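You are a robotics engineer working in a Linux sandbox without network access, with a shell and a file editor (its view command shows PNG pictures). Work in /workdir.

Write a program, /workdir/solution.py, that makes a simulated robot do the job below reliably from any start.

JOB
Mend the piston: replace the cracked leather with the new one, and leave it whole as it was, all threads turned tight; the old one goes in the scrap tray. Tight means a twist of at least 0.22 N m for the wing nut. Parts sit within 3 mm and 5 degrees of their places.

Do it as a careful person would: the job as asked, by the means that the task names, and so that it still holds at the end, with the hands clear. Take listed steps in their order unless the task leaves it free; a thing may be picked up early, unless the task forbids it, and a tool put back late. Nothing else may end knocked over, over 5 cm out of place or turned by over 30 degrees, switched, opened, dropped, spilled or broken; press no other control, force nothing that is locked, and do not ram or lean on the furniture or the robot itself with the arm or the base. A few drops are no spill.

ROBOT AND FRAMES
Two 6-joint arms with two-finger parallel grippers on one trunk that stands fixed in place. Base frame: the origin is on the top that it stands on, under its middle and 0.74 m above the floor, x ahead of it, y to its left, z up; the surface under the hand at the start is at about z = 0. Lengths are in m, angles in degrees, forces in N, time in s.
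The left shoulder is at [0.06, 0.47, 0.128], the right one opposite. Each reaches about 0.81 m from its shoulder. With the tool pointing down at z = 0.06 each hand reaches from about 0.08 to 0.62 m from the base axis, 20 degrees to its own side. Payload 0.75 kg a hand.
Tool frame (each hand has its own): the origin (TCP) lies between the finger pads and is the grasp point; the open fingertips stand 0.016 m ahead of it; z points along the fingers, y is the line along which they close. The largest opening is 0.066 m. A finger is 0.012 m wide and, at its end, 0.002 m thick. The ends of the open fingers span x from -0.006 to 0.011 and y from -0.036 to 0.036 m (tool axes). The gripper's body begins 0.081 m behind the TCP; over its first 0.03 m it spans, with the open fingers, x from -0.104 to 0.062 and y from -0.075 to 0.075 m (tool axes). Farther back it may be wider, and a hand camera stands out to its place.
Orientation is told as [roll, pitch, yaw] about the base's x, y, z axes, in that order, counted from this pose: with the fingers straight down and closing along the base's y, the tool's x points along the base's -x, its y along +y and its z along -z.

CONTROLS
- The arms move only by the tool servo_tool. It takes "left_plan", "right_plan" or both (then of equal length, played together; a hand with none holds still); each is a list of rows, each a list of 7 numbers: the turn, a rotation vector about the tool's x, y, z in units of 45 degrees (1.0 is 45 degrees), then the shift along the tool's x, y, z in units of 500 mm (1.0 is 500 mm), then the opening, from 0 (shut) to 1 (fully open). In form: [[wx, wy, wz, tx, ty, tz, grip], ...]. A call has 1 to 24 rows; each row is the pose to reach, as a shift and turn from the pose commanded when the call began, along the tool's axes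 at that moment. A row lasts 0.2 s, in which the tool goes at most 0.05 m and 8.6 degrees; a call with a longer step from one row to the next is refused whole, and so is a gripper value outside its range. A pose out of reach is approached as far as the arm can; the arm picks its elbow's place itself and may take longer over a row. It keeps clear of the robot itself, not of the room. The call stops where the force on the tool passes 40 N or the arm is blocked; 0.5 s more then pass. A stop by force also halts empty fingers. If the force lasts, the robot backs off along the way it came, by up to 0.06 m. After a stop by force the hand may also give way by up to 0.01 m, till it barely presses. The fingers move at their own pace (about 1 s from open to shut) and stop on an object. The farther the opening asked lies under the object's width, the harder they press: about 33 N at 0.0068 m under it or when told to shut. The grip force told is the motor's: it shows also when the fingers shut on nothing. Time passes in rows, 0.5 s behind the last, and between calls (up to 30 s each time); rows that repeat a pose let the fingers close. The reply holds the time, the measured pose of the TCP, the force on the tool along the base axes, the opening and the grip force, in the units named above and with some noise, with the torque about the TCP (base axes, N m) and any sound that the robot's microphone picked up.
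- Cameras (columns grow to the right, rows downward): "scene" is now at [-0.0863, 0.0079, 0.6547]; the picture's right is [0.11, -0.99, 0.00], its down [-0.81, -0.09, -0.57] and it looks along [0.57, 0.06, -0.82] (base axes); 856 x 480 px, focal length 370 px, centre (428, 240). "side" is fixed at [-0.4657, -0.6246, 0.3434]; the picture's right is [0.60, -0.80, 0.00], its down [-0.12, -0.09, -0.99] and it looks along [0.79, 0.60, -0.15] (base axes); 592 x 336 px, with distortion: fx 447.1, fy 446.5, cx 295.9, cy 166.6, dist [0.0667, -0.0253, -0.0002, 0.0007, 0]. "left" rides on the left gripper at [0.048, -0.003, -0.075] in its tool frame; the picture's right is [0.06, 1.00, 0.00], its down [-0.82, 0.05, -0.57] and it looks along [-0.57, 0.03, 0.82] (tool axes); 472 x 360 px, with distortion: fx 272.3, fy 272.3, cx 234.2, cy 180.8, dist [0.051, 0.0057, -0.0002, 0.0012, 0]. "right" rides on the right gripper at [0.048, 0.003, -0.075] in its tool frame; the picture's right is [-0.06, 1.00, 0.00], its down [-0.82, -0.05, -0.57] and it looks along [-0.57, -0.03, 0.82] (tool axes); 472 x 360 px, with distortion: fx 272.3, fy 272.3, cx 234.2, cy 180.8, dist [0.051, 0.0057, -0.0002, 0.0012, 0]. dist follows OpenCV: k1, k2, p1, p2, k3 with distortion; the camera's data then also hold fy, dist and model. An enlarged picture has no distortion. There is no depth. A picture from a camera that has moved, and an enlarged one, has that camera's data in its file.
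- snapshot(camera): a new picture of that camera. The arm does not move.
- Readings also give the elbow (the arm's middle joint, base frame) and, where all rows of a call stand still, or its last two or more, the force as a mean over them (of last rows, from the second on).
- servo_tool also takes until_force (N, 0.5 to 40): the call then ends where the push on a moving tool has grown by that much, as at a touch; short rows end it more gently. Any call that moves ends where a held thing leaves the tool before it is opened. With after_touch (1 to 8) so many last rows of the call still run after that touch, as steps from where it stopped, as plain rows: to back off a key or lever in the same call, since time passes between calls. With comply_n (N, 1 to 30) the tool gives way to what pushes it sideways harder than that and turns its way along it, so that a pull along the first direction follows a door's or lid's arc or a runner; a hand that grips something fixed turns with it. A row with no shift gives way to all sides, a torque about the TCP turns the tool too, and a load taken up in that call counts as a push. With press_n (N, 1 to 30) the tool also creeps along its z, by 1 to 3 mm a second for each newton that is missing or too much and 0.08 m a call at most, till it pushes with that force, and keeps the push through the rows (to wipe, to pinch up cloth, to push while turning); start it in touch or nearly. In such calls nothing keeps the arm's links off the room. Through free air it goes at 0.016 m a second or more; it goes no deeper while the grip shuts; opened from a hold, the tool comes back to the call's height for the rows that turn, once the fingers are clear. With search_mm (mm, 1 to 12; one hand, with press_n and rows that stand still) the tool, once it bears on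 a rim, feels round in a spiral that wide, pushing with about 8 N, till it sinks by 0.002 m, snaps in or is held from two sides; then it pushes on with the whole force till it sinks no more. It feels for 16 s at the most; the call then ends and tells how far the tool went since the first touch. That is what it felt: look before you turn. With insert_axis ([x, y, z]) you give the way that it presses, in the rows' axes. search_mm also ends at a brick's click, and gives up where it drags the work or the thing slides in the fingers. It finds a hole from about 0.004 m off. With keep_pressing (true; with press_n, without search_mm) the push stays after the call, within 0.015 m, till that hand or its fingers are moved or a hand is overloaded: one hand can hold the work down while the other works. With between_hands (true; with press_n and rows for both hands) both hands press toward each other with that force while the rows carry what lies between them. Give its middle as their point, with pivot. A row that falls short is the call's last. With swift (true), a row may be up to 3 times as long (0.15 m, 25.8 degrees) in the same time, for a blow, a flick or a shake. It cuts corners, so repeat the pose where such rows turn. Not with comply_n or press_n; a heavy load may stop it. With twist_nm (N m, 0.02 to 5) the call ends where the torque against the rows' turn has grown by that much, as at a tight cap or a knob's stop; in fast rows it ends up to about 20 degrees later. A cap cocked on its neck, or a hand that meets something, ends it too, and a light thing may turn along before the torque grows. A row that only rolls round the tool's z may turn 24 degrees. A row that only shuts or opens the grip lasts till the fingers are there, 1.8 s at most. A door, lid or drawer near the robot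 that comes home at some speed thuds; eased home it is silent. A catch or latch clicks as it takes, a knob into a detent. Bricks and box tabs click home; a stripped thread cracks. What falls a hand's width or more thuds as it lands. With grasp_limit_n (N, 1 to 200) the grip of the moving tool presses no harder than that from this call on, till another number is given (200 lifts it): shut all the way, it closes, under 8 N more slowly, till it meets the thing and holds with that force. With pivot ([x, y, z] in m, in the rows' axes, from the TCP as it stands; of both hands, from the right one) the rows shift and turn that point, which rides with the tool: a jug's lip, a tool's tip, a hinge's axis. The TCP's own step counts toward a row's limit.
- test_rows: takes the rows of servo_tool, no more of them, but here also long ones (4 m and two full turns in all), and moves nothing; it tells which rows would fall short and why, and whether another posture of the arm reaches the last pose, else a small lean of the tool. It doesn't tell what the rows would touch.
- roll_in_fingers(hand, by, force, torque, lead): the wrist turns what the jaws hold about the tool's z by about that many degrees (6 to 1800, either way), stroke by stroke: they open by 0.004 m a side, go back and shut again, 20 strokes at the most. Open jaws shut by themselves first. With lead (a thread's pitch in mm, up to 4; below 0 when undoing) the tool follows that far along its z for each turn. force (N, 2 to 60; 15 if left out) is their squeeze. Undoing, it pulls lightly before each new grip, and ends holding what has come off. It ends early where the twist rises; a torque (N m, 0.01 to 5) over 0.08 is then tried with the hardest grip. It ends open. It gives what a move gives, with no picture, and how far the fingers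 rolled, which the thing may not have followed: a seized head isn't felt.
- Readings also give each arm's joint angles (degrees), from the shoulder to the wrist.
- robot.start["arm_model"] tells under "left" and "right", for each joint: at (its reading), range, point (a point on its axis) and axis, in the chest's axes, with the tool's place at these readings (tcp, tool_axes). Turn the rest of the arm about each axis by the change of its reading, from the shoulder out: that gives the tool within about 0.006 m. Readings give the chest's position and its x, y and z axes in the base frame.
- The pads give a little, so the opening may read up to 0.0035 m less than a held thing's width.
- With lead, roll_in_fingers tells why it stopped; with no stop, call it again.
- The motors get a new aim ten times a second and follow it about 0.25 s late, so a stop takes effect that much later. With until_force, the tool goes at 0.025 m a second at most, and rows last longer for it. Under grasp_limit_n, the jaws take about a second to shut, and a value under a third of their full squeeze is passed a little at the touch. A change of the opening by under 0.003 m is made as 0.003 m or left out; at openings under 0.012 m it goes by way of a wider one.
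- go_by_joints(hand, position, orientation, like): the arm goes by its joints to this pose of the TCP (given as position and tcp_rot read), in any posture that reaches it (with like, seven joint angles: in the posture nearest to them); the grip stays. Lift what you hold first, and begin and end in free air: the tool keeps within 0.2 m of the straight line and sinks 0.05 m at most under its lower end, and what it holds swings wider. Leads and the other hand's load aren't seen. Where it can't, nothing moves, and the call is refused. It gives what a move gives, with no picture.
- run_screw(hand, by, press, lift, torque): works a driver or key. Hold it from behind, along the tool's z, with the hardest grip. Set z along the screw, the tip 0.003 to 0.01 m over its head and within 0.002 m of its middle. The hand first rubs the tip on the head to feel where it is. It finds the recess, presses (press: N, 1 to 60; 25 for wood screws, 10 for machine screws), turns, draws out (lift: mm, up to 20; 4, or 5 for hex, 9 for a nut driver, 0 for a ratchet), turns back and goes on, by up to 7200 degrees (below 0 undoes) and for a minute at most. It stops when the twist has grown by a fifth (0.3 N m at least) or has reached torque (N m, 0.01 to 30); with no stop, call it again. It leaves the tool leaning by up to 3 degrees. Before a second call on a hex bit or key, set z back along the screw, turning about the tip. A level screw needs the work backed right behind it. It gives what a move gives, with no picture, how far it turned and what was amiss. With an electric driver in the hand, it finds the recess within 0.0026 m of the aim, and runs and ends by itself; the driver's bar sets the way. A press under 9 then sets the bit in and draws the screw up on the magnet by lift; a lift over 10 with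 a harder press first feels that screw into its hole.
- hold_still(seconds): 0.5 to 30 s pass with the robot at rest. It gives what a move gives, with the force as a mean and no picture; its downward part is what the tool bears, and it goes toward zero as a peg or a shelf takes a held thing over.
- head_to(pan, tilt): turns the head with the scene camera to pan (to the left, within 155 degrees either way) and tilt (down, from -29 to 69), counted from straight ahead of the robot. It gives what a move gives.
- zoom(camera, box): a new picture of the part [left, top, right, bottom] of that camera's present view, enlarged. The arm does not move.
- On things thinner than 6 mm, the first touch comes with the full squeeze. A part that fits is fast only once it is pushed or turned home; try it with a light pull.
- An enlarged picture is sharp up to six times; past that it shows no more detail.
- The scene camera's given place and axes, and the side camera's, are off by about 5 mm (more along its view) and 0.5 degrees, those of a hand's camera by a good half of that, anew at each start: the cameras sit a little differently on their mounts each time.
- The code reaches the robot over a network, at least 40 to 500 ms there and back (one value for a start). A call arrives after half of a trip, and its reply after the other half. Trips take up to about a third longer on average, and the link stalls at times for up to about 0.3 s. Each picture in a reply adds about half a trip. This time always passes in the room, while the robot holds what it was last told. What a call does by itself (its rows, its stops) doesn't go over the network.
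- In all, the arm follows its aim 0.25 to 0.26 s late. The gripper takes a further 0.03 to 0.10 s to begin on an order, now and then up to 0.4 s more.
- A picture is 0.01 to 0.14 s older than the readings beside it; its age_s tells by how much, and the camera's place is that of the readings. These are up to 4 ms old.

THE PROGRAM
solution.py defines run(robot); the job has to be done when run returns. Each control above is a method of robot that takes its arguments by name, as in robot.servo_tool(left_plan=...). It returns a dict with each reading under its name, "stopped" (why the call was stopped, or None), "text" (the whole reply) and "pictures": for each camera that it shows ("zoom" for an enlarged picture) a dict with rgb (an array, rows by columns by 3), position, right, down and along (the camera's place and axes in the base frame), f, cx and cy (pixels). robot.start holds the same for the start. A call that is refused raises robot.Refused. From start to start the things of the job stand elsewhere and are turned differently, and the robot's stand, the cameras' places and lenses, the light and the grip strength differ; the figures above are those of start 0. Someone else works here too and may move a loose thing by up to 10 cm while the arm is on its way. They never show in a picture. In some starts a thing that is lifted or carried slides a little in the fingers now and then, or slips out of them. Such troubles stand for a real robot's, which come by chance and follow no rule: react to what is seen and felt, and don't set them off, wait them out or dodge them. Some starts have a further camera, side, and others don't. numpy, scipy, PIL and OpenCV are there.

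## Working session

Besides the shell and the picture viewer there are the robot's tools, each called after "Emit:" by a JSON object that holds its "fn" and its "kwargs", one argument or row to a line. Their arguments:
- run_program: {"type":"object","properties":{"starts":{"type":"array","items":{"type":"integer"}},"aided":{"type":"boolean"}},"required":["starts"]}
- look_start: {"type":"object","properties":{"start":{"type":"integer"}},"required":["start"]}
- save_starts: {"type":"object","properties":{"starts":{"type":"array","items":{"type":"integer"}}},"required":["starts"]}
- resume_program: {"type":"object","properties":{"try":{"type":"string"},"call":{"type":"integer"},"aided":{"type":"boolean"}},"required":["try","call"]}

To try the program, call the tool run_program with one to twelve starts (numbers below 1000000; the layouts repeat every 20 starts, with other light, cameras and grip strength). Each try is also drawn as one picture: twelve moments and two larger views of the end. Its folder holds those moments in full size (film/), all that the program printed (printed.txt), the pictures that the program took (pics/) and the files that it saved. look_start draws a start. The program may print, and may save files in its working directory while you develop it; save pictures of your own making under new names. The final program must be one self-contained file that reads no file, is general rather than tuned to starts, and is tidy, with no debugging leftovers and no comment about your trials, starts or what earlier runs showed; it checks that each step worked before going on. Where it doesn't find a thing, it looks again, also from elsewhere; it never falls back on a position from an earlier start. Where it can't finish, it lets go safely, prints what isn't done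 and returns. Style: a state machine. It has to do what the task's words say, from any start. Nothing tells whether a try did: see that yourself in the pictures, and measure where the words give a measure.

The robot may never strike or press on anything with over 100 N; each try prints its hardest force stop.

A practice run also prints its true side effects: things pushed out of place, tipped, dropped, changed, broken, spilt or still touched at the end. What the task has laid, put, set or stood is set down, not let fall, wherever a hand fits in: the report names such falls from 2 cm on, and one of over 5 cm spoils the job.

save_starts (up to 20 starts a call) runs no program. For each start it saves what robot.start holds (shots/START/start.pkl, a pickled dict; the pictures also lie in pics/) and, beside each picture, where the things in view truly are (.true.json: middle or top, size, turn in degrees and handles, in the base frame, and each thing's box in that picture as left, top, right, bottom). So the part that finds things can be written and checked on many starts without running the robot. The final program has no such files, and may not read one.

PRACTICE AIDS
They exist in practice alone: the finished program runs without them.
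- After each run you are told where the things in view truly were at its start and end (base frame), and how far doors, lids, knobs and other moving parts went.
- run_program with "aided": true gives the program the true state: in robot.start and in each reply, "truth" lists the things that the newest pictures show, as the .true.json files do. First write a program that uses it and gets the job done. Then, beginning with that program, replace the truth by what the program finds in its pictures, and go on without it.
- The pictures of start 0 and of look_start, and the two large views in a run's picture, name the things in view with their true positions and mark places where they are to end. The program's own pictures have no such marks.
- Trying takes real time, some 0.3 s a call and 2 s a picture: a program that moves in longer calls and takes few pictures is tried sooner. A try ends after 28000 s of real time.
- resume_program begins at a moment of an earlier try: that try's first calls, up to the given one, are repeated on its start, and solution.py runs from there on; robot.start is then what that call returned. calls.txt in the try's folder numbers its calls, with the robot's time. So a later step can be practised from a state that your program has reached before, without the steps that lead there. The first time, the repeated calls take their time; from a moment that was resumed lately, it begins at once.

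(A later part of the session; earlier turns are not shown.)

```bash
cd /workdir/dev; cat p1_arm.py p2_*.py p3_*.py
```

```text
import cv2
import numpy as np
from scipy.spatial.transform import Rotation

MM = 0.001
DEG = np.pi / 180
UP = np.array([0.0, 0.0, 1.0])
DOWN = np.diag([-1.0, 1.0, -1.0])       # tool axes with the fingers straight down
JOINTS = [0, 1, 3, 4, 5, 6]             # the listed joints that move
OPEN = 0.066                            # widest opening
TIP = 0.016                             # the fingertips' lead on the TCP


class Trouble(Exception):
    """A step did not work; the state machine decides what follows."""


# ---------------------------------------------------------------- geometry

def turn(vector):
    return Rotation.from_rotvec(vector).as_matrix()


def turn_of(matrix):
    return Rotation.from_matrix(matrix).as_rotvec()


def norm(vector):
    return float(np.linalg.norm(vector))


def wrap(angle, period=2 * np.pi):
    return (angle + period / 2) % period - period / 2


class Pose:
    """A rigid placement: position p and axes R (as columns)."""

    def __init__(self, p=(0, 0, 0), R=None):
        self.p = np.array(p, float)
        self.R = np.eye(3) if R is None else np.array(R, float)

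    def __mul__(self, other):
        return Pose(self.p + self.R @ other.p, self.R @ other.R)

    def inverse(self):
        return Pose(-self.R.T @ self.p, self.R.T)

    def out(self, points):
        return np.asarray(points) @ self.R.T + self.p

    def into(self, points):
        return (np.asarray(points) - self.p) @ self.R

    def moved(self, shift=(0, 0, 0), rotation=(0, 0, 0)):
        return Pose(self.p + shift, turn(rotation) @ self.R)

    def at_height(self, z):
        return Pose([self.p[0], self.p[1], z], self.R)

    def towards(self, other, share):
        return self.moved(share * (other.p - self.p), share * turn_of(other.R @ self.R.T))

    def error_to(self, other):
        return np.r_[other.p - self.p, turn_of(other.R @ self.R.T)]

    @property
    def yaw(self):
        return float(np.arctan2(-self.R[0, 1], self.R[1, 1]))

    @property
    def lean(self):
        return float(np.arccos(min(1.0, abs(self.R[2, 2]))))


def upright(p, yaw=0.0):
    return Pose(p, turn(yaw * UP))


def pointing_down(p, yaw=0.0, lean=0.0):
    """A hand's pose; `lean` tips the fingers away from the hand's camera."""
    return Pose(p, turn(yaw * UP) @ turn([0, -lean, 0]) @ DOWN)


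def camera_pose(picture):
    axes = np.transpose([picture["right"], picture["down"], picture["along"]])
    return Pose(picture["position"], Rotation.from_matrix(axes).as_matrix())


# ---------------------------------------------------------------- arms

def eased(path):
    """The steps of a joint path, made ever shorter towards its end so that the arm does not overshoot."""
    steps, left = [], 0.0
    for end, start in zip(path[::-1], path[-2::-1]):
        length, share = max(np.abs((end - start)[:3]).max(), 1e-6), 0.0
        while share < 0.95:
            steps.append(end + share * (start - end))
            share += (0.4 * DEG + 0.45 * (left + share * length)) / length
        left += length
    return steps[::-1]


class Arm:
    """One arm, moved in bench coordinates.

    Two things stand between a command and the true fingertips. Friction leaves each
    joint short of its aim, so every path leads the joints by as much; `bias` and `drag`
    follow the middle and the width of that band. The readings are off by `offset` (per joint),
    `shift` and `jaw` (on the wrist), which are learnt from the hand camera's view of the piston.
    """

    def __init__(self, robot, side):
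        self.robot, self.side = robot, side
        model, chest = robot.start["arm_model"][side], np.array(robot.start["chest position"])
        self.zero = np.array(model["at"])[JOINTS] * DEG
        self.limits = np.array(model["range"])[JOINTS] * DEG
        self.points = np.array(model["point"])[JOINTS] + chest
        axes = np.array(model["axis"])[JOINTS]
        self.axes = axes / np.linalg.norm(axes, axis=1)[:, None]
        self.home = Pose(model["tcp"] + chest, Rotation.from_matrix(np.transpose(model["tool_axes"])).as_matrix())
        self.shoulder, self.wrist = self.points[1], self.home.into(self.points[4])
        bent = np.r_[self.zero[:2], 29 * DEG, self.zero[3:]]
        self.stretch = norm(self.forward(bent)[0].out(self.wrist) - self.shoulder)
        self.offset, self.shift, self.jaw = np.zeros(6), np.zeros(3), Pose()
        self.sense = -np.sign(self.axes[0, 2])      # the arms are mirror images
        self.drag = np.ones(6)
        self.mount = self.read_mount = self.home.inverse() * camera_pose(robot.start["pictures"][side])
        self.calibrated = False
        self.misfit = False     # the load has been tried on the rod in this grip
        self.grip, self.span, self.load, self.held = 1.0, OPEN, None, None
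        self.read(robot.start)
        self.start_afresh()

    def start_afresh(self):
        self.aim, self.bias, self.gain = self.q.copy(), np.zeros(6), 0.9

    def read(self, reply):
        self.reply = reply
        self.q = np.array(reply[self.side + "_joint angles"])[JOINTS] * DEG
        self.rounding = np.array(reply[self.side + "_position"]) - self.forward(self.q)[0].p
        self.gap = reply[self.side + "_finger_gap"]
        self.force = np.array(reply[self.side + "_wrist_force"])
        self.torque = np.array(reply[self.side + "_ft_torque"])

    # kinematics

    def forward(self, q):
        """The tool's pose and Jacobian at these joint angles."""
        link, axes, points = Pose(), [], []
        for axis, point, R in zip(self.axes, self.points, turn(self.axes * (q - self.zero)[:, None])):
            axes.append(link.R @ axis)
            points.append(link.out(point))
            link = link * Pose(point - R @ point, R)
        tool = link * self.home
        return tool, np.vstack([np.cross(axes, tool.p - np.array(points)).T, np.transpose(axes)])

    def true_at(self, q):
        tool, jacobian = self.forward(q + self.offset)
        return tool.moved(self.shift + self.rounding) * self.jaw, jacobian

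    @property
    def pose(self):
        return self.true_at(self.q)[0]

    def solve(self, goal, q):
        """Joint angles near q that put the tool at the goal, or None."""
        q = q.copy()
        for _ in range(60):
            tool, jacobian = self.true_at(q)
            error = tool.error_to(goal)
            if np.abs(error).max() < 1e-5:
                return q if np.all((q > self.limits[:, 0] + DEG) & (q < self.limits[:, 1] - DEG)) else None
            step = np.linalg.solve(jacobian.T @ jacobian + 1e-6 * np.eye(6), jacobian.T @ error)
            q += step * min(1.0, 0.4 / np.abs(step).max())
            q[2] = max(q[2], 16 * DEG, 16 * DEG - self.offset[2])
        return None

    def spare(self, pose):
        """How much farther the arm could stretch from this pose."""
        return self.stretch - norm(pose.out(self.wrist) - self.shoulder - self.shift)

    def within_reach(self, pose):
        """The pose, drawn level towards the shoulder as far as the arm needs."""
        way = pose.out(self.wrist) - self.shoulder - self.shift
        excess = norm(way[:2]) - np.sqrt(self.stretch ** 2 - way[2] ** 2)
        return pose.moved(-max(excess, 0.0) * np.r_[way[:2], 0] / norm(way[:2]))

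    def bearing(self, point):
        return float(np.arctan2(*(point - self.shoulder)[1::-1]))

    def roll_at(self, pose):
        """The last joint's angle in this pose, near enough."""
        return wrap(pose.yaw - self.bearing(pose.out(self.wrist)))

    def can_take(self, pose):
        """Whether the arm can take this pose, with some room to its joints' limits."""
        if self.spare(pose) < 0:
            return False
        seed = np.r_[-self.sense * self.bearing(pose.out(self.wrist)), 0.2, 1.6, 0, 1.4, self.sense * self.roll_at(pose)]
        q = self.solve(pose, seed)
        return q is not None and np.all((q > self.limits[:, 0] + 6 * DEG) & (q < self.limits[:, 1] - 6 * DEG)) and abs(q[3]) < 65 * DEG

    def correct(self, error):
        """Takes in a seen error of the tool's pose (shift, turn) with the least change to the model."""
        goal = self.pose.moved(error[:3], error[3:])
        spread = np.diag(np.r_[np.full(6, 1.5 * DEG), np.full(3, 10 * MM)] ** 2)
        for _ in range(3):
            tool, jacobian = self.true_at(self.q)
            effect = np.hstack([jacobian, np.eye(6)[:, :3]])
            change = spread @ effect.T @ np.linalg.solve(effect @ spread @ effect.T, tool.error_to(goal))
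            self.offset += change[:6]
            self.shift += change[6:]

    # motion

    def command_for(self, q, heading=0.0):
        """The aim that brings the joints to q as they turn this way; with no heading, leaves them slack there."""
        reach = norm((self.forward(q)[0].p - self.shoulder)[:2])
        slack = np.array([0.07, 0.55 + 1.3 * reach, 0.35, 0.1, 0.12, 0.08])
        droop = np.array([0, -4.2 * max(reach - 0.36, 0), 0, 0, 0, 0])
        return q + self.bias + (droop + heading * slack * self.drag) * DEG

    def servo(self, rows, aim, **options):
        plan = [[float(value) for value in row] for row in rows]
        self.read(self.robot.servo_tool(**{self.side + "_plan": plan}, **options))
        self.aim = aim
        if self.reply["stopped"]:
            self.start_afresh()
        return self.reply["stopped"]

    def send(self, aims):
        """Commands the joint angles one after the other, a row each."""
        poses = [self.forward(self.aim)[0]]
        for aim in aims:
            last, goal = poses[-1], self.forward(aim)[0]
            error = last.error_to(goal)
            count = int(max(norm(error[:3]) / 0.048, norm(error[3:]) / (8.3 * DEG))) + 1
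            poses += [last.towards(goal, (i + 1) / count) for i in range(count)]
        for first in range(0, len(poses) - 1, 24):
            steps = [poses[first].inverse() * pose for pose in poses[first + 1:first + 25]]
            if self.servo([[*turn_of(s.R) / (45 * DEG), *s.p / 0.5, self.grip] for s in steps], aims[-1]):
                break
        return self.reply["stopped"]

    def slacken(self):
        self.send([self.command_for(self.q)])

    def follow(self, path, free):
        """Leads the joints along the path and leaves them slack. What a `free` path misses is due to friction."""
        before, at, heading, aims = self.q.copy(), self.q.copy(), np.zeros(6), []
        for q in path:
            moving = np.abs(q - at) > 0.03 * DEG
            heading = np.where(moving, np.sign(q - at), heading)
            at = np.where(moving, q, at)
            aims.append(self.command_for(q, heading))
        stopped = self.send(aims + [aims[-1], self.command_for(path[-1])])
        if self.load and not self.grips():
            raise Trouble(f"the {self.load.name} has left the {self.side} hand")
        if stopped and free:
            raise Trouble(f"the {self.side} arm was stopped: {stopped}")
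        if free:
            miss = np.clip(path[-1] - self.q, -DEG, DEG)
            miss *= (heading != 0) & ((self.q != before) | (heading * miss > 0))
            self.bias += self.gain * miss
            self.drag = np.clip(self.drag + 0.1 * heading * miss / DEG / [0.2, 1.2, 0.35, 0.3, 0.3, 0.3], 0.4, 1.5)
            self.gain = max(0.45, 0.8 * self.gain)

    def move(self, *goals, step=0.03, free=True):
        """Goes in straight lines through the goals."""
        pose, q, path = self.pose, self.q, []
        for goal in goals:
            error = pose.error_to(goal)
            count = int(max(norm(error[:3]) / step, norm(error[3:]) / (7.5 * DEG))) + 1
            for i in range(count):
                q = self.solve(pose.towards(goal, (i + 1) / count), q)
                if q is None:
                    raise Trouble(f"the {self.side} hand cannot reach {np.round(goal.p, 3)}")
                path.append(q)
            pose = goal
        self.follow(eased([self.q] + path), free)

    def settle(self, goal, across=0.6 * MM, along=1.0 * MM, tries=5):
        """Repeats a short move until the tool is at the goal, and tells whether it is."""
        while True:
            error = self.pose.error_to(goal)
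            there = norm(error[:2]) < across and abs(error[2]) < along and norm(error[3:]) < 0.8 * DEG
            if there or tries == 0:
                return there
            self.move(goal)
            tries -= 1

    def press(self, goal, step=0.004):
        """Goes to a goal that may lie beyond a contact, then eases off. Gives the height left over."""
        self.move(goal, step=step, free=False)
        left = self.pose.p[2] - goal.p[2]
        self.slacken()
        return left

    def roll(self, angle, rise=0.0, pace=22 * DEG, rest=0, **options):
        """Turns the wrist alone, anticlockwise from above, while the hand rises by `rise`."""
        tool, jacobian = self.forward(self.aim)
        aim = self.aim + np.linalg.solve(jacobian, np.r_[-rise * tool.R[:, 2], 0, 0, 0])
        aim[5] += self.sense * angle
        count = max(1, int(np.ceil(abs(angle) / pace)))
        shares = np.minimum(np.arange(1, count + rest + 1) / count, 1)
        return self.servo([[0, 0, -s * angle / (45 * DEG), 0, 0, -s * rise / 0.5, self.grip] for s in shares], aim, **options)

    def jaws(self, opening):
        self.grip = float(np.clip(opening / OPEN, 0, 1))
        self.servo([[0, 0, 0, 0, 0, 0, self.grip]], self.aim)

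    def grips(self):
        """Whether the jaws are shut on something as wide as expected."""
        return self.grip == 0 and abs(self.gap - self.span) < 3.5 * MM

    def release(self, opening=OPEN):
        self.load = None
        self.jaws(opening)
from p1_arm import *


# ---------------------------------------------------------------- shapes

def circle(centre, radius, count):
    """Points along a level circle, each with the edge's direction."""
    angle = (np.arange(count) + 0.5) * 2 * np.pi / count
    cos, sin, zero = np.cos(angle), np.sin(angle), np.zeros(count)
    return np.hstack([centre + radius * np.c_[cos, sin, zero], np.c_[-sin, cos, zero]])


def segment(a, b, spacing=1.5):
    """Points along a straight edge, each with the edge's direction."""
    a, b = np.array(a, float), np.array(b, float)
    count = max(1, round(norm(b - a) / spacing))
    return np.hstack([a + (np.arange(count)[:, None] + 0.5) / count * (b - a), np.tile((b - a) / norm(b - a), (count, 1))])


class Lathe:
    """An upright round solid from its profile of (radius, height) in millimetres.

    A corner with a third entry makes no clear edge in a picture.
    """

    def __init__(self, profile, spacing=1.5):
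        corners = np.array([corner[:2] for corner in profile], float)
        self.spacing = spacing
        self.circles = [circle([0, 0, corner[1]], corner[0], max(16, round(2 * np.pi * corner[0] / spacing)))
                        for corner in profile if len(corner) == 2 and corner[0] > 0]
        self.walls = [(a[0], a[1], b[1]) for a, b in zip(corners, corners[1:]) if a[0] == b[0] and b[1] > a[1]]
        self.section = np.zeros((1300, 320), np.uint8)
        cv2.fillPoly(self.section, [np.round(corners * 10 + [0, 10]).astype(np.int32)], 1)
        self.section = cv2.erode(self.section, np.ones((3, 3), np.uint8)).astype(bool)

    def edges(self, eye):
        bearing, lines = np.arctan2(eye[1], eye[0]), []
        for radius, low, high in self.walls:
            half = np.arccos(min(1.0, radius / max(norm(eye[:2]), 1e-6)))
            for angle in (bearing - half, bearing + half):
                foot = radius * np.array([np.cos(angle), np.sin(angle)])
                lines.append(segment([*foot, low], [*foot, high], self.spacing))
        return self.circles + lines

    def holds(self, p):
        rows = np.clip(p[..., 2] * 10 + 10.5, 0, self.section.shape[0] - 1).astype(int)
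        columns = np.minimum(np.hypot(p[..., 0], p[..., 1]) * 10 + 0.5, self.section.shape[1] - 1).astype(int)
        return self.section[rows, columns]


class Slab:
    """A convex solid between two matching rings of corners, in millimetres."""

    def __init__(self, face, back, drawn=None, spacing=1.5):
        face, back = np.array(face, float), np.array(back, float)
        count = len(face)
        corners = np.vstack([face, back])
        sides = [(i, (i + 1) % count, count + i) for i in range(count)] + [(0, 1, 2), (count, count + 1, count + 2)]
        normals = np.array([np.cross(corners[b] - corners[a], corners[c] - corners[a]) for a, b, c in sides])
        anchors = corners[[side[0] for side in sides]]
        normals *= (np.sign(np.sum((anchors - corners.mean(0)) * normals, 1)) / np.linalg.norm(normals, axis=1))[:, None]
        self.normals, self.depths = normals, np.sum(anchors * normals, 1)
        if drawn is None:
            drawn = [(s + i, s + (i + 1) % count) for s in (0, count) for i in range(count)] + [(i, count + i) for i in range(count)]
        self.lines = [segment(corners[a], corners[b], spacing) for a, b in drawn]

    def edges(self, eye):
        return self.lines

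    def holds(self, p):
        return np.all(p @ self.normals.T < self.depths - 0.1, axis=-1)


class Raised:
    """A solid, lifted by so many millimetres."""

    def __init__(self, solid, height):
        self.solid, self.lift = solid, height * UP

    def edges(self, eye):
        return [edge + np.r_[self.lift, 0, 0, 0] for edge in self.solid.edges(eye - self.lift)]

    def holds(self, p):
        return self.solid.holds(p - self.lift)


class Shape:
    """A thing made of solids, and of marks drawn on them. Its methods work in metres."""

    def __init__(self, solids, marks=()):
        self.solids, self.marks = solids, list(marks)

    def hides(self, points, eye):
        way = eye - points
        way /= np.linalg.norm(way, axis=1)[:, None]
        along = np.r_[np.arange(0.4, 12, 0.5), np.arange(12, 170, 1.2)]
        probes = points[:, None] / MM + along[:, None] * way[:, None]
        before_eye = along < np.linalg.norm(eye - points, axis=1)[:, None] / MM
        hidden = np.zeros(len(points), bool)
        for solid in self.solids:
            hidden |= (solid.holds(probes) & before_eye).any(1)
        return hidden

    def outline(self, pose, eye, others=()):
        """The edges that show from the eye, in the shape's frame: rows of point and direction."""
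        own_eye = pose.into(eye)
        edges = np.vstack([edge for solid in self.solids for edge in solid.edges(own_eye / MM)] + self.marks)
        edges[:, :3] *= MM
        edges = edges[~self.hides(edges[:, :3], own_eye)]
        for shape, at in others:
            edges = edges[~shape.hides(at.into(pose.out(edges[:, :3])), at.into(eye))]
        return edges


def placed(edges, pose):
    return np.hstack([pose.out(edges[:, :3]), edges[:, 3:] @ pose.R.T])


# ---------------------------------------------------------------- pictures

class View:
    """An undistorted picture with its camera's pose, and the matching of edges in it."""

    def __init__(self, picture, pose):
        self.rgb, self.f, self.pose = picture["rgb"], picture["f"], pose
        self.centre = np.array([picture["cx"], picture["cy"]]) - 0.5
        self.size = np.array(self.rgb.shape[1::-1])
        self.tensors, self.fields = {}, {}
        self.hand, self.screens = None, []

    def pixels(self, points):
        local = self.pose.into(points)
        return local[..., :2] / local[..., 2:] * self.f + self.centre

    def on_level(self, pixels, z):
        pixels = np.asarray(pixels, float)
        rays = np.concatenate([(pixels - self.centre) / self.f, np.ones_like(pixels[..., :1])], -1) @ self.pose.R.T
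        return self.pose.p + rays * ((z - self.pose.p[2]) / rays[..., 2:])

    def scale(self, point):
        """Pixels per metre at this point."""
        return self.f / self.pose.into(point)[2]

    def shows(self, pixels, margin=3):
        return np.all((pixels > margin) & (pixels < self.size - 1 - margin), axis=-1)

    def drawn(self, edges):
        """Where edges lie in the picture, and their normals there."""
        pixels = self.pixels(edges[..., :3])
        along = self.pixels(edges[..., :3] + 1e-4 * edges[..., 3:]) - pixels
        along /= np.linalg.norm(along, axis=-1, keepdims=True) + 1e-12
        return pixels, along[..., ::-1] * [-1, 1]

    def tensor(self, blur):
        """Per pixel: the gradient's strength squared, and its direction as a doubled angle."""
        if blur not in self.tensors:
            image = cv2.GaussianBlur(np.log(self.rgb.astype(np.float32) + 20), (0, 0), blur)
            gx, gy = (cv2.Sobel(image, cv2.CV_32F, *order) * (blur / 8) for order in ((1, 0), (0, 1)))
            self.tensors[blur] = np.dstack([(gx * gx + gy * gy).sum(2), (gx * gx - gy * gy).sum(2), (2 * gx * gy).sum(2)])
        return self.tensors[blur]

    def agreement(self, edges, span, blur=2.0):
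        """How well the picture bears out the edges, for each shift of up to `span` pixels."""
        pixels, normals = self.drawn(edges)
        if (blur, span) not in self.fields:
            power, cos, sin = np.moveaxis(self.tensor(blur), -1, 0)
            self.fields = {(blur, span): [np.pad(part / (power + 0.03 ** 2), 2 * span) for part in (cos, sin)]}
        cos, sin = self.fields[blur, span]
        total = np.zeros((2 * span + 1,) * 2, np.float32)
        near = self.shows(pixels, -span + 1)
        for (u, v), (a, b) in zip(np.round(pixels[near]).astype(int) + span, normals[near].astype(np.float32)):
            window = np.s_[v:v + 2 * span + 1, u:u + 2 * span + 1]
            total += cos[window] * (a * a - b * b) + sin[window] * (2 * a * b)
        return total / max(len(edges), 1)

    def best_shift(self, edges, span, blur=2.0):
        total = self.agreement(edges, span, blur)
        v, u = np.unravel_index(total.argmax(), total.shape)
        return float(total[v, u]), np.array([u, v]) - span

    def best_shear(self, edges, shares, span, lead):
        """The shift, of up to `span` pixels beyond `lead`, that agrees best when each edge takes its share of it."""
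        pixels, normals = self.drawn(edges)
        shifts = np.mgrid[-span:span + 1, -span:span + 1].reshape(2, -1).T
        probes = (pixels + lead + shifts[:, None] * shares).astype(np.float32)
        power, cos, sin = np.moveaxis(cv2.remap(self.tensor(1.5), probes[..., 0], probes[..., 1], cv2.INTER_LINEAR), -1, 0)
        a, b = normals.T
        return shifts[np.argmax(np.sum((cos * (a * a - b * b) + sin * 2 * a * b) / (power + 0.03 ** 2), 1))]

    def nearest_edges(self, pixels, normals, span):
        """For each pixel, the distance along its normal to the likeliest edge, and whether there is one."""
        steps = np.arange(-span - 0.5, span + 0.51, 0.5)
        probes = (pixels[:, None] + steps[:, None] * normals[:, None]).astype(np.float32)
        power, cos, sin = np.moveaxis(cv2.remap(self.tensor(1.0), probes[..., 0], probes[..., 1], cv2.INTER_LINEAR), -1, 0)
        a, b = normals[:, :1], normals[:, 1:]
        across = 0.5 * (power + cos * (a * a - b * b) + sin * 2 * a * b)
        height = np.sqrt(np.maximum(across, 0))
        left, middle, right = height[:, :-2], height[:, 1:-1], height[:, 2:]
        peak = (middle >= left) & (middle > right) & (middle > 0.018) & (across > 0.85 * power)[:, 1:-1]
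        merit = peak * np.minimum(middle, 0.12) ** 0.5 * np.exp(-(steps[1:-1] / span) ** 2)
        rows, best = np.arange(len(pixels)), merit.argmax(1)
        bend = np.minimum(left - 2 * middle + right, -1e-9)[rows, best]
        distance = steps[best + 1] + 0.25 * np.clip((left - right)[rows, best] / bend, -1, 1)
        return distance, (merit.max(1) > 0) & self.shows(pixels)

    def fit(self, edges_at, start, spread, spans=(6, 4, 3, 2, 2), lead=0.0):
        """Fits the parameters of `edges_at` to the picture; they are expected within `spread` of zero.

        `lead` shifts the first search in the picture. Gives the parameters and, for each
        edge point in view, whether the picture bears it out.
        """
        x, spread = np.array(start, float), np.array(spread, float)
        for span in spans:
            pixels, normals = self.drawn(edges_at(x))
            distance, found = self.nearest_edges(pixels + lead, normals, span)
            target = pixels + lead + distance[:, None] * normals
            lead = 0.0
            for _ in range(4):
                pixels = self.pixels(edges_at(x)[:, :3])
                miss = np.sum((target - pixels) * normals, 1)
                slopes = np.transpose([np.sum((self.pixels(edges_at(x + 0.01 * d)[:, :3]) - pixels) * normals, 1) / 0.01
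                                       for d in np.diag(spread)])
                scale = max(span / 4, 1.5 * np.median(np.abs(miss[found])) if found.any() else 0)
                weighted = slopes.T * (found / (1 + (miss / scale) ** 2) / 2.0 ** 2)
                x += spread * np.linalg.solve(weighted @ slopes + np.eye(len(x)), weighted @ miss - x / spread)
        pixels, normals = self.drawn(edges_at(x))
        distance, found = self.nearest_edges(pixels, normals, 2)
        return x, (found & (np.abs(distance) < 1.5))[self.shows(pixels)]
from p2_shapes import *


# ---------------------------------------------------------------- the things of the job
# Shapes are in millimetres, upright, with their origin under their middle.

def wing(side):
    corners = [(11, 3), (23.8, 10.4), (26.9, 24.1), (20, 27.8), (10.4, 15.5)]
    return Slab([(-3, side * r, z) for r, z in corners], [(3, side * r, z) for r, z in corners],
                drawn=[(s + i, s + i + 1) for s in (0, 5) for i in range(4)] + [(1, 6), (2, 7), (3, 8)])


def finger(side, gap):
    def section(back):
        far, near = -2.1 - 0.36 * back, 8.05 + 0.17 * back
        inner, outer = gap / 2 + 0.1 * back, gap / 2 + 1.3 + 0.54 * back
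        return [(x, side * y, 16 - back) for x, y in ((far, inner), (near, inner), (near, outer), (far, outer))]
    return section


def fingers(gap):
    return Shape([Slab(finger(side, gap / MM)(0), finger(side, gap / MM)(45), drawn=[]) for side in (-1, 1)])


def fingertip_edges(side, gap):
    tip, back = finger(side, gap / MM)(0), finger(side, gap / MM)(14)
    edges = np.vstack([segment(tip[0], tip[1], 0.5), segment(tip[0], back[0], 0.8), segment(tip[2], back[2], 0.8)])
    return edges * [MM, MM, MM, 1, 1, 1]


def rectangle(x, y, z):
    return [(-x, -y, z), (x, -y, z), (x, y, z), (-x, y, z)]


def rounded(x, y, z, radius):
    arcs = [(corner, (180 + 90 * i + step) * DEG) for i, corner in enumerate(rectangle(x - radius, y - radius, z)) for step in (0, 30, 60, 90)]
    return [np.add(corner, [radius * np.cos(angle), radius * np.sin(angle), 0]) for corner, angle in arcs]


def loop(corners, spacing):
    return [segment(a, b, spacing) for a, b in zip(corners, corners[1:] + corners[:1])]


SOFT = "soft"
SCREWS = [circle([x, y, 31], 4.08, 20) for x, y, _ in rectangle(28, 48, 0)]
BLOCK_TOP = Slab(rectangle(39.3, 59.3, 29.1), rectangle(39.3, 59.3, 0), drawn=[(0, 1), (1, 2), (2, 3), (3, 0)], spacing=6)
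BLOCK = Shape([BLOCK_TOP], SCREWS)
ROD = Shape([Lathe([(0, 30), (11, 30, SOFT), (11, 46, SOFT), (20, 54, SOFT), (24, 54), (24, 62), (6, 62, SOFT),
                    (6, 116, SOFT), (3.8, 120), (0, 120)], 2.0)])
ROD_END = Shape([Lathe([(0, 116), (6, 116), (3.8, 120), (0, 120)], 0.5)])
CUP = Shape([Lathe([(6.7, 0), (24, 0, SOFT), (27.8, 4), (28, 17.4), (27.5, 18, SOFT), (26.3, 18), (24.3, 6),
                    (22.5, 4, SOFT), (6.7, 4)])])
SPREADER = Shape([Lathe([(6.6, 0), (21.2, 0, SOFT), (22, 0.8), (22, 4.2), (21.2, 5), (13, 5), (13, 25.2), (12.2, 26), (6.6, 26)])])
WEIGHT = Shape([Lathe([(6.6, 0), (19.2, 0, SOFT), (20, 0.8), (20, 13.2), (19.2, 14), (6.6, 14)])])
HUB = Shape([Lathe([(6.25, 0), (11.7, 0, SOFT), (12.5, 0.8), (12.5, 15.2), (11.7, 16), (6.25, 16)], 1.2)])
NUT = Shape(HUB.solids + [wing(-1), wing(1)])
TRAY_RIM, TRAY_FOOT = rounded(69.7, 54.7, 24.6, 9), rounded(69.7, 54.7, 3, 9)
TRAY = Shape([Slab(TRAY_RIM, TRAY_FOOT, drawn=[])], loop(TRAY_RIM, 3) + loop(TRAY_FOOT, 3) + loop(rounded(67.2, 52.2, 24.6, 6.5), 6))
LEAFLET_SLOPE = 54 * DEG
LEAFLET = Shape([], [segment(*ends, 12) for ends in (((0, -210, 0), (0, 210, 0)), ((0, -210, 0), (190, -210, 262)),
                                                     ((0, 210, 0), (190, 210, 262)), ((190, -210, 262), (190, 210, 262)))])

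ROD_TIP = 0.120         # the rod's top
THREAD_TOP = 0.116      # the nut's underside where it leaves the thread
NUT_HEIGHTS = (0.106, 0.1093, 0.1127, 0.116)
PITCH = 1.75 * MM
TIGHT = 0.55            # N m as read at the wrist: the twist asked for, with room for friction and noise
TRAY_FLOOR = 0.004


class Part:
    """A loose part of the piston. Measures are given in millimetres.

    seat: its underside's height on the rod; width: what the fingers close on;
    grip: the fingertips' height over its underside; opening: the jaws' opening beside the rod.
    """

    def __init__(self, name, shape, seat, radius, height, width, grip, opening):
        self.name, self.shape = name, shape
        self.seat, self.radius, self.height, self.width, self.grip, self.opening = (
            np.array([seat, radius, height, width, grip, opening]) * MM)
        self.pose = None        # where it stands, while it is neither on the rod nor in a hand
        self.handled = False

    def grasp(self, at, yaw, lean=0.0):
        """The hand's pose for taking the part where it stands."""
        pinch = at.p + (self.grip + 6 * MM + 8 * MM * np.sin(abs(lean))) * UP
        return pointing_down(pinch, yaw, lean) * Pose([0, 0, 6 * MM - TIP])
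```

```bash
cd /workdir/dev; cat p4_see.py p5_bench.py
```

```text
from p3_things import *


# ---------------------------------------------------------------- seeing

def zoom(robot, camera, local, radius):
    """An enlarged picture of a ball around a point, given in the camera's frame."""
    plain = robot.start["pictures"][camera]
    size = np.array(plain["rgb"].shape[1::-1])
    half = size / 2 * np.clip(2 * plain["f"] * radius / local[2] / size[1], 1 / 6, 1)
    middle = np.clip(local[:2] / local[2] * plain["f"] + [plain["cx"], plain["cy"]], half, size - half)
    box = np.round(np.r_[middle - half, middle + half]).astype(int)
    return robot.zoom(camera=camera, box=box.tolist())["pictures"]["zoom"]


def hand_view(arm, centre, radius):
    """The hand camera's view of a ball around this point of the bench."""
    picture = zoom(arm.robot, arm.side, (arm.pose * arm.mount).into(centre), radius)
    read_tool = camera_pose(picture) * arm.read_mount.inverse()
    hand = arm.pose * arm.forward(arm.q)[0].moved(arm.rounding).inverse() * read_tool
    view = View(picture, hand * arm.mount)
    view.hand = hand
    view.screens = [(fingers(arm.gap), hand)] + ([(arm.load.shape, hand * arm.held)] if arm.load else [])
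    return view


def nudged(pose, x):
    return pose.moved(x[:3], x[3:6])


def matches(view, shape, guesses, reach, screens, blur=2.0):
    """Slides each guess by up to `reach` on its level to where the picture agrees most; best first."""
    guesses = [guess for guess in guesses if view.scale(guess.p) > 0 and view.shows(view.pixels(guess.p), -40)]
    span = int(reach * np.median([view.scale(guess.p) for guess in guesses])) + 1 if guesses else 0
    found = []
    for guess in guesses:
        edges = placed(shape.outline(guess, view.pose.p, screens), guess)
        if len(edges) > 40:
            score, shift = view.best_shift(edges, span, blur)
            middle = edges[:, :3].mean(0)
            found.append((score, guess.moved(view.on_level(view.pixels(middle) + shift, middle[2]) - middle)))
    return sorted(found, key=lambda match: -match[0])


def refine(view, shape, pose, spread, screens):
    """Fits the shape's pose to the picture. Gives it, and the share of its edges that are borne out."""
    x, borne = np.zeros(6), []
    for spans in ((5, 4, 3), (3, 2, 2)):
        edges = shape.outline(nudged(pose, x), view.pose.p, screens)
        if len(edges) < 40:
            return pose, 0.0
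        x, borne = view.fit(lambda x: placed(edges, nudged(pose, x)), x, spread, spans)
    return nudged(pose, x), float(np.sum(borne) / len(edges))


def best_fit(fits):
    return max(fits, key=lambda fit: fit[1], default=(None, 0.0))


def spread_of(across, height, tilt, yaw):
    return np.r_[across * MM, across * MM, height * MM, tilt * DEG, tilt * DEG, yaw * DEG]


def turned(pose, step, whole=180):
    return [pose * upright([0, 0, 0], angle * DEG) for angle in np.arange(0, whole, step)]


def around(pose, step, count):
    """Poses on a level grid, `count` steps to each side."""
    steps = np.arange(-count, count + 1) * step
    return [pose.moved([x, y, 0]) for x in steps for y in steps]


def find_standing(view, shape, guesses, reach, screens, spread, tries=3):
    """The pose of a round part or of the nut near one of the guesses, and the share of its edges that are borne out."""
    return best_fit(refine(view, shape, closer, spread, screens)
                    for _, pose in matches(view, HUB if shape is NUT else shape, guesses, reach, screens)[:tries]
                    for _, closer in matches(view, shape, turned(pose, 6) if shape is NUT else [pose], 3 * MM, screens, 1.5)[:1])


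def find_held(view, shape, held):
    """The pose of a part between the fingers, which may have slid, tipped or turned since it was at `held`."""
    pinch = Pose([0, 0, TIP - 6 * MM])
    guesses = [view.hand * pinch.moved([0, 0, slide * MM], [0, tip * DEG, 0]) * pinch.inverse() * held
               for slide in (-3, -1, 0, 1, 3, 6) for tip in (-16, -8, -3, 0, 3, 8, 16)]
    pose, borne = find_standing(view, shape, guesses, 6 * MM, view.screens[:1], spread_of(3, 3, 3, 6), 10 if shape is CUP else 4)
    return view.hand.inverse() * pose if pose else held, borne


def fit_fingertips(view, gap):
    """Where the camera truly sits on the hand: its shift from where it was thought to."""
    tips = [placed(fingertip_edges(side, gap), view.hand) for side in (-1, 1)]
    lead = np.vstack([np.tile(view.best_shift(tip, 32, 1.5)[1], (len(tip), 1)) for tip in tips])
    edges = np.vstack(tips)
    x, borne = view.fit(lambda x: edges - np.r_[view.hand.R @ x, 0, 0, 0], np.zeros(3), [10 * MM] * 3, (4, 3, 2), lead)
    return x, borne.mean()


def piston_members(piston, stack):
    return [(BLOCK, piston), (ROD, piston)] + [(shape, piston * at) for shape, at in stack]


def piston_edges(view, piston, stack):
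    """The edges of the block and of all that stands on it, in the piston's frame."""
    members = piston_members(piston, stack)
    edges = [placed(shape.outline(at, view.pose.p, members[:i] + members[i + 1:] + view.screens), piston.inverse() * at)
             for i, (shape, at) in enumerate(members)]
    return edges[0], np.vstack(edges[1:])


WIDE, NEAR = spread_of(40, 40, 4, 4), spread_of(4, 4, 0.7, 0.7)


def fit_piston(view, piston, stack, spread=NEAR):
    """The piston's pose as this view has it, and which of its edges are borne out.

    `stack` lists (shape, pose on the piston). WIDE allows for an arm that is not calibrated.
    """
    block, tall = piston_edges(view, piston, stack)
    x, wide = np.zeros(6), spread is WIDE
    if wide:
        tries = [np.r_[share * (view.pose.p - piston.p), yaw * DEG * UP]
                 for yaw in range(-10, 11, 2) for share in (-0.06, -0.03, 0, 0.03, 0.06)]
        found = [view.best_shift(placed(block, nudged(piston, t)), 90) for t in tries]
        best = int(np.argmax([score for score, _ in found]))
        x, _ = view.fit(lambda x: placed(block, nudged(piston, x)), tries[best], spread, (8, 6, 4, 3), found[best][1])
    edges = np.vstack([block, tall])
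    shares = np.clip((edges[:, 2:3] - 30 * MM) / (90 * MM), 0, 1)
    _, foot = view.best_shift(placed(block, nudged(piston, x)), 10, 1.5)
    shear = view.best_shear(placed(edges, nudged(piston, x)), shares, 40 if wide else 14, foot)
    x, borne = view.fit(lambda x: placed(edges, nudged(piston, x)), x, spread, (4, 3, 2, 2), foot + shares * shear)
    return nudged(piston, x), borne


def support(borne):
    """How strongly a picture speaks for a set of edges."""
    return int(borne.sum()) - int((~borne).sum())


def warmth(rgb):
    """How far a colour leans to orange."""
    return np.log((rgb[..., 0] + 8.0) / (rgb[..., 2] + 8.0))


def is_orange(view, cup):
    """Tells the new leather from the old, by its rim against what lies around it."""
    def colours(radius, z):
        u, v = np.clip(np.round(view.pixels(cup.out(circle([0, 0, z], radius, 60)[:, :3] * MM))), 0, view.size - 1).astype(int).T
        return warmth(view.rgb[v, u])
    return np.median(colours(26.9, 18)) - np.percentile(colours(45, 0), 25) > 0.35


def red_patches(view):
    """Guesses of the tray's pose, from patches of red on the table; largest first."""
    red, green, blue = np.moveaxis(np.log(cv2.blur(view.rgb, (3, 3)) + 8.0), -1, 0)
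    redness = (red - green) - 1.3 * np.maximum(green - blue - np.median(green - blue), 0)
    count, labels, stats, _ = cv2.connectedComponentsWithStats((redness - np.median(red - green) > 0.4).astype(np.uint8))
    guesses = []
    for label in 1 + np.argsort(-stats[1:, cv2.CC_STAT_AREA])[:4]:
        points = view.on_level(np.argwhere(labels == label)[:, ::-1], 0.014)[:, :2]
        middle, sides, _ = cv2.minAreaRect(points.astype(np.float32))
        if 0.05 < min(sides) and max(sides) < 0.22:
            guesses.append(upright([*middle, 0]))
    return guesses
from p4_see import *


# ---------------------------------------------------------------- the bench

HOVER = 0.045           # how far over a grasp the hand waits and looks
FREE_ROOM = 0.022       # a clearance that leaves nothing to wish for
OVER_ROD = 0.17         # the hand's height for looking at the piston


class Obstacle:
    """A box with rounded corners, or a cylinder, that reaches from below up to `top`."""

    def __init__(self, pose, top, radius=0.0, half=(0.0, 0.0)):
        self.pose, self.top, self.radius, self.half = pose, top, radius, np.array(half)

    def distance(self, points):
        local = self.pose.into(points)
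        beside = np.linalg.norm(np.maximum(np.abs(local[..., :2]) - self.half, 0), axis=-1) - self.radius
        above = local[..., 2] - self.top
        return np.where((beside > 0) & (above > 0), np.hypot(beside, above), np.maximum(beside, above))


class Stance:
    """A pose of the hand at a part, with the width that it grips and its opening around that."""

    def __init__(self, hand, span, opening, cost):
        self.hand, self.span, self.opening, self.cost = hand, span, opening, cost
        self.merit = None


def hull(arm, gap):
    """Points on the outside of the hand and of its load, in the tool's frame."""
    points = [(x, y, z) for x in np.linspace(-104, 62, 15) for y in np.linspace(-75, 75, 14) for z in (-81, -111)]
    points += [corner for side in (-1, 1) for back in range(0, 61, 10) for corner in finger(side, gap / MM)(back)]
    points = np.array(points) * MM
    if arm.load:
        points = np.vstack([points] + [arm.held.out(circle([0, 0, 0], r, 12)[:, :3]) for r in (arm.load.radius, 6 * MM)])
    return points


def table_grid(step, near=0.05, far=0.56, side=0.45):
    return [upright([x, y, 0]) for x in np.arange(near, far, step) for y in np.arange(-side, side + step / 2, step)]


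class Bench:
    """Where things are, and where a hand can go among them."""

    def __init__(self, shoulders):
        self.old = Part("cracked leather", CUP, 62, 28, 18, 55, 5, 66)
        self.new = Part("new leather", CUP, 62, 28, 18, 55, 5, 66)
        self.spreader = Part("spreader", SPREADER, 66, 22, 26, 25.3, 15.5, 38)
        self.weight = Part("weight", WEIGHT, 92, 20, 14, 39.2, 3, 60)
        self.nut = Part("wing nut", NUT, 106, 27, 28, 23.2, 3.5, 66)
        self.mended = [self.new, self.spreader, self.weight, self.nut]
        self.parts = [self.old] + self.mended
        self.stack = [self.old, self.spreader, self.weight, self.nut]
        self.nut_height = self.nut.seat
        self.piston = self.tray = self.leaflet = None
        self.robot = [Obstacle(upright([x, 0, 0]), top, radius)
                      for x, top, radius in ((0, 0.075, 0.05), (0, 0.14, 0.035), (-0.03, 0.25, 0.03))]
        self.robot += [Obstacle(upright([*shoulder[:2], 0]), top, radius)
                       for shoulder in shoulders for top, radius in ((0.02, 0.12), (0.085, 0.072), (0.17, 0.05))]

    def on_rod(self, z):
        return self.piston.moved(z * UP)

    def stacked(self, stack=None, nut_height=None):
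        """The stack's shapes with their poses on the piston; the nut counts by its hub."""
        return [(HUB, upright((nut_height or self.nut_height) * UP)) if part is self.nut else (part.shape, upright(part.seat * UP))
                for part in (self.stack if stack is None else stack)]

    def in_tray(self, pose):
        return pose is not None and np.all(np.abs(self.tray.into(pose.p)) < [0.05, 0.035, 0.012])

    def obstacles(self, but=None):
        things = list(self.robot)
        if self.piston:
            things += [Obstacle(self.piston, 0.031, half=(0.04, 0.06)), Obstacle(self.piston, 0.062, 0.024),
                       Obstacle(self.piston, ROD_TIP, 0.006)]
            things += [Obstacle(self.piston, part.seat + part.height + 0.01 * (part is self.nut), part.radius) for part in self.stack]
        if self.tray:
            things += [Obstacle(self.tray * Pose([*at, 0]), 0.025, half=half) for side in (-1, 1)
                       for at, half in (((side * 0.067, 0), (0.003, 0.055)), ((0, side * 0.052), (0.07, 0.003)))]
        if self.leaflet:
            things.append(Obstacle(self.leaflet * Pose([0.095, 0, 0.131], turn([0, -LEAFLET_SLOPE, 0])), 0.005, half=(0.165, 0.215)))
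        return things + [Obstacle(part.pose, part.height, part.radius) for part in self.parts if part.pose and part is not but]

    def clearance(self, points, but=None):
        """The least distance to any obstacle, taken over the points' last axis."""
        return np.min([thing.distance(points).min(-1) for thing in self.obstacles(but)], axis=0)

    def best_of(self, arm, groups, but):
        """The best stance that the hand can come down to, or None. Later groups cost more."""
        best = None
        for group in groups:
            if best and best.merit > FREE_ROOM - 0.004 - group[0].cost:
                break
            points = hull(arm, group[0].opening)
            for stance in group:
                hand, above, roll = stance.hand, stance.hand.moved(HOVER * UP), abs(arm.roll_at(stance.hand))
                if min(arm.spare(hand), arm.spare(above)) < 0 or roll > 155 * DEG:
                    continue
                clear = self.clearance(np.vstack([hand.towards(above, share).out(points) for share in (0, 0.5, 1)]), but)
                stance.merit = min(clear, FREE_ROOM) - 0.0015 * roll ** 2 - stance.cost
                if clear > 2 * MM and not (best and best.merit > stance.merit) and arm.can_take(hand) and arm.can_take(above):
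                    best = stance
        return best

    def stance_to_take(self, arm, part, at, plain=False):
        """How to take a part: straight from above if it can be done, else leaning or in a narrower way."""
        ways = [(np.arange(0, 360, 15), part.width, 0.0)]
        if part is self.nut:
            ways = [((-90, 90), part.width, 0.0), ((0, 180), 2 * part.radius, 0.012), ((-115, -65, 65, 115), part.width, 0.014)]
        groups = [[Stance(part.grasp(at, at.yaw + yaw * DEG, side * lean * DEG), span, min(OPEN, span + room),
                          cost + 0.002 * (room < 0.02) + (0.006 + 0.0003 * lean) * (lean > 0)) for yaw in yaws for side in {1, -1 if lean else 1}]
                  for yaws, span, cost in ways for room in (0.026, 0.009) for lean in (0, 10, 18, 26, 34)]
        groups.sort(key=lambda group: group[0].cost)
        return self.best_of(arm, groups[:1] if plain else groups, part)

    def stance_to_put(self, arm, places):
        opening = min(OPEN, arm.span + 0.016)
        groups = [[Stance(at * arm.held.inverse(), arm.span, opening, 0.002 * i) for at in turned(place, 15, 360)] for i, place in enumerate(places)]
        return self.best_of(arm, groups, arm.load)

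    def free_spot(self, arm, taker):
        """The hand's pose for setting its load down where the taker can pick it up again."""
        part, spots = arm.load, table_grid(0.015, near=0.09, far=0.5, side=0.42)
        centres = np.array([spot.p for spot in spots])
        room = self.clearance(centres[:, None] + 0.012 * UP, part) - part.radius
        room[np.all(np.abs(self.tray.into(centres)[:, :2]) < [0.07, 0.055], axis=1)] = 0
        aside = centres - self.piston.p
        sight_line = np.r_[self.piston.p[:2] + [0.09, 0], 0]
        behind = (aside @ sight_line > 0) & (np.abs(np.cross(aside, sight_line)[:, 2]) < 0.06 * norm(sight_line))
        reaches = np.array([np.linalg.norm((centres - one.shoulder)[:, :2], axis=1) for one in (arm, taker)])
        between_arms = np.maximum(0.16 - np.abs(centres[:, 1]), 0) * (arm is taker)
        cost = (0.5 * np.linalg.norm(aside, axis=1) + 3 * np.maximum(0.055 - room, 0) + 0.05 * behind + 0.4 * between_arms
                + 2 * np.maximum(reaches - 0.53, 0).sum(0) + 2 * np.maximum(0.27 - reaches, 0).sum(0))
        usable, options = np.flatnonzero((room > 0.015) & (reaches.max(0) < 0.69)), []
        for index in usable[np.argsort(cost[usable])][:120]:
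            put = self.stance_to_put(arm, [spots[index]])
            take = put and self.stance_to_take(taker, part, upright(centres[index], (put.hand * arm.held).yaw), plain=part is not self.old)
            if take:
                options.append((4 * (put.merit + take.merit) - cost[index], put.hand))
                if len(options) == 10 or min(put.merit, take.merit) > 0.8 * FREE_ROOM:
                    break
        if not options:
            raise Trouble(f"there is no free place for the {part.name}")
        return max(options, key=lambda option: option[0])[1]

    def travel(self, arm, goal, but=None):
        """Takes the hand to the goal, no higher than it has to go to keep clear of things."""
        start, points = arm.pose, hull(arm, arm.gap)
        roll = arm.sense * arm.q[5] + wrap(arm.roll_at(start) - arm.sense * arm.q[5])
        swing = arm.roll_at(goal) - roll + wrap(arm.bearing(goal.out(arm.wrist)) - arm.bearing(start.out(arm.wrist)))
        length = norm((goal.p - start.p)[:2])
        shares = np.linspace(0, 1, int(max(length / 0.025, abs(swing) / (7 * DEG))) + 2)
        unswung = Pose(goal.p, turn(-swing * UP) @ goal.R)
        way = [start.towards(unswung, share).moved(rotation=share * swing * UP) for share in shares]
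        heights = []
        for pose in way:
            options = [arm.within_reach(pose.at_height(z)) for z in np.arange(pose.p[2], max(0.22, pose.p[2] + MM), 0.008)]
            clear = self.clearance(np.array([option.out(points) for option in options]), but)
            heights.append(options[np.argmax(np.minimum(clear, 0.014))].p[2])
        fall = np.abs(shares[:, None] - shares) * length
        heights = np.max(np.array(heights) - 1.2 * np.maximum(fall - 0.026, 0), axis=1)
        arm.move(*[arm.within_reach(pose.at_height(z)) for pose, z in zip(way, heights)], goal)
```

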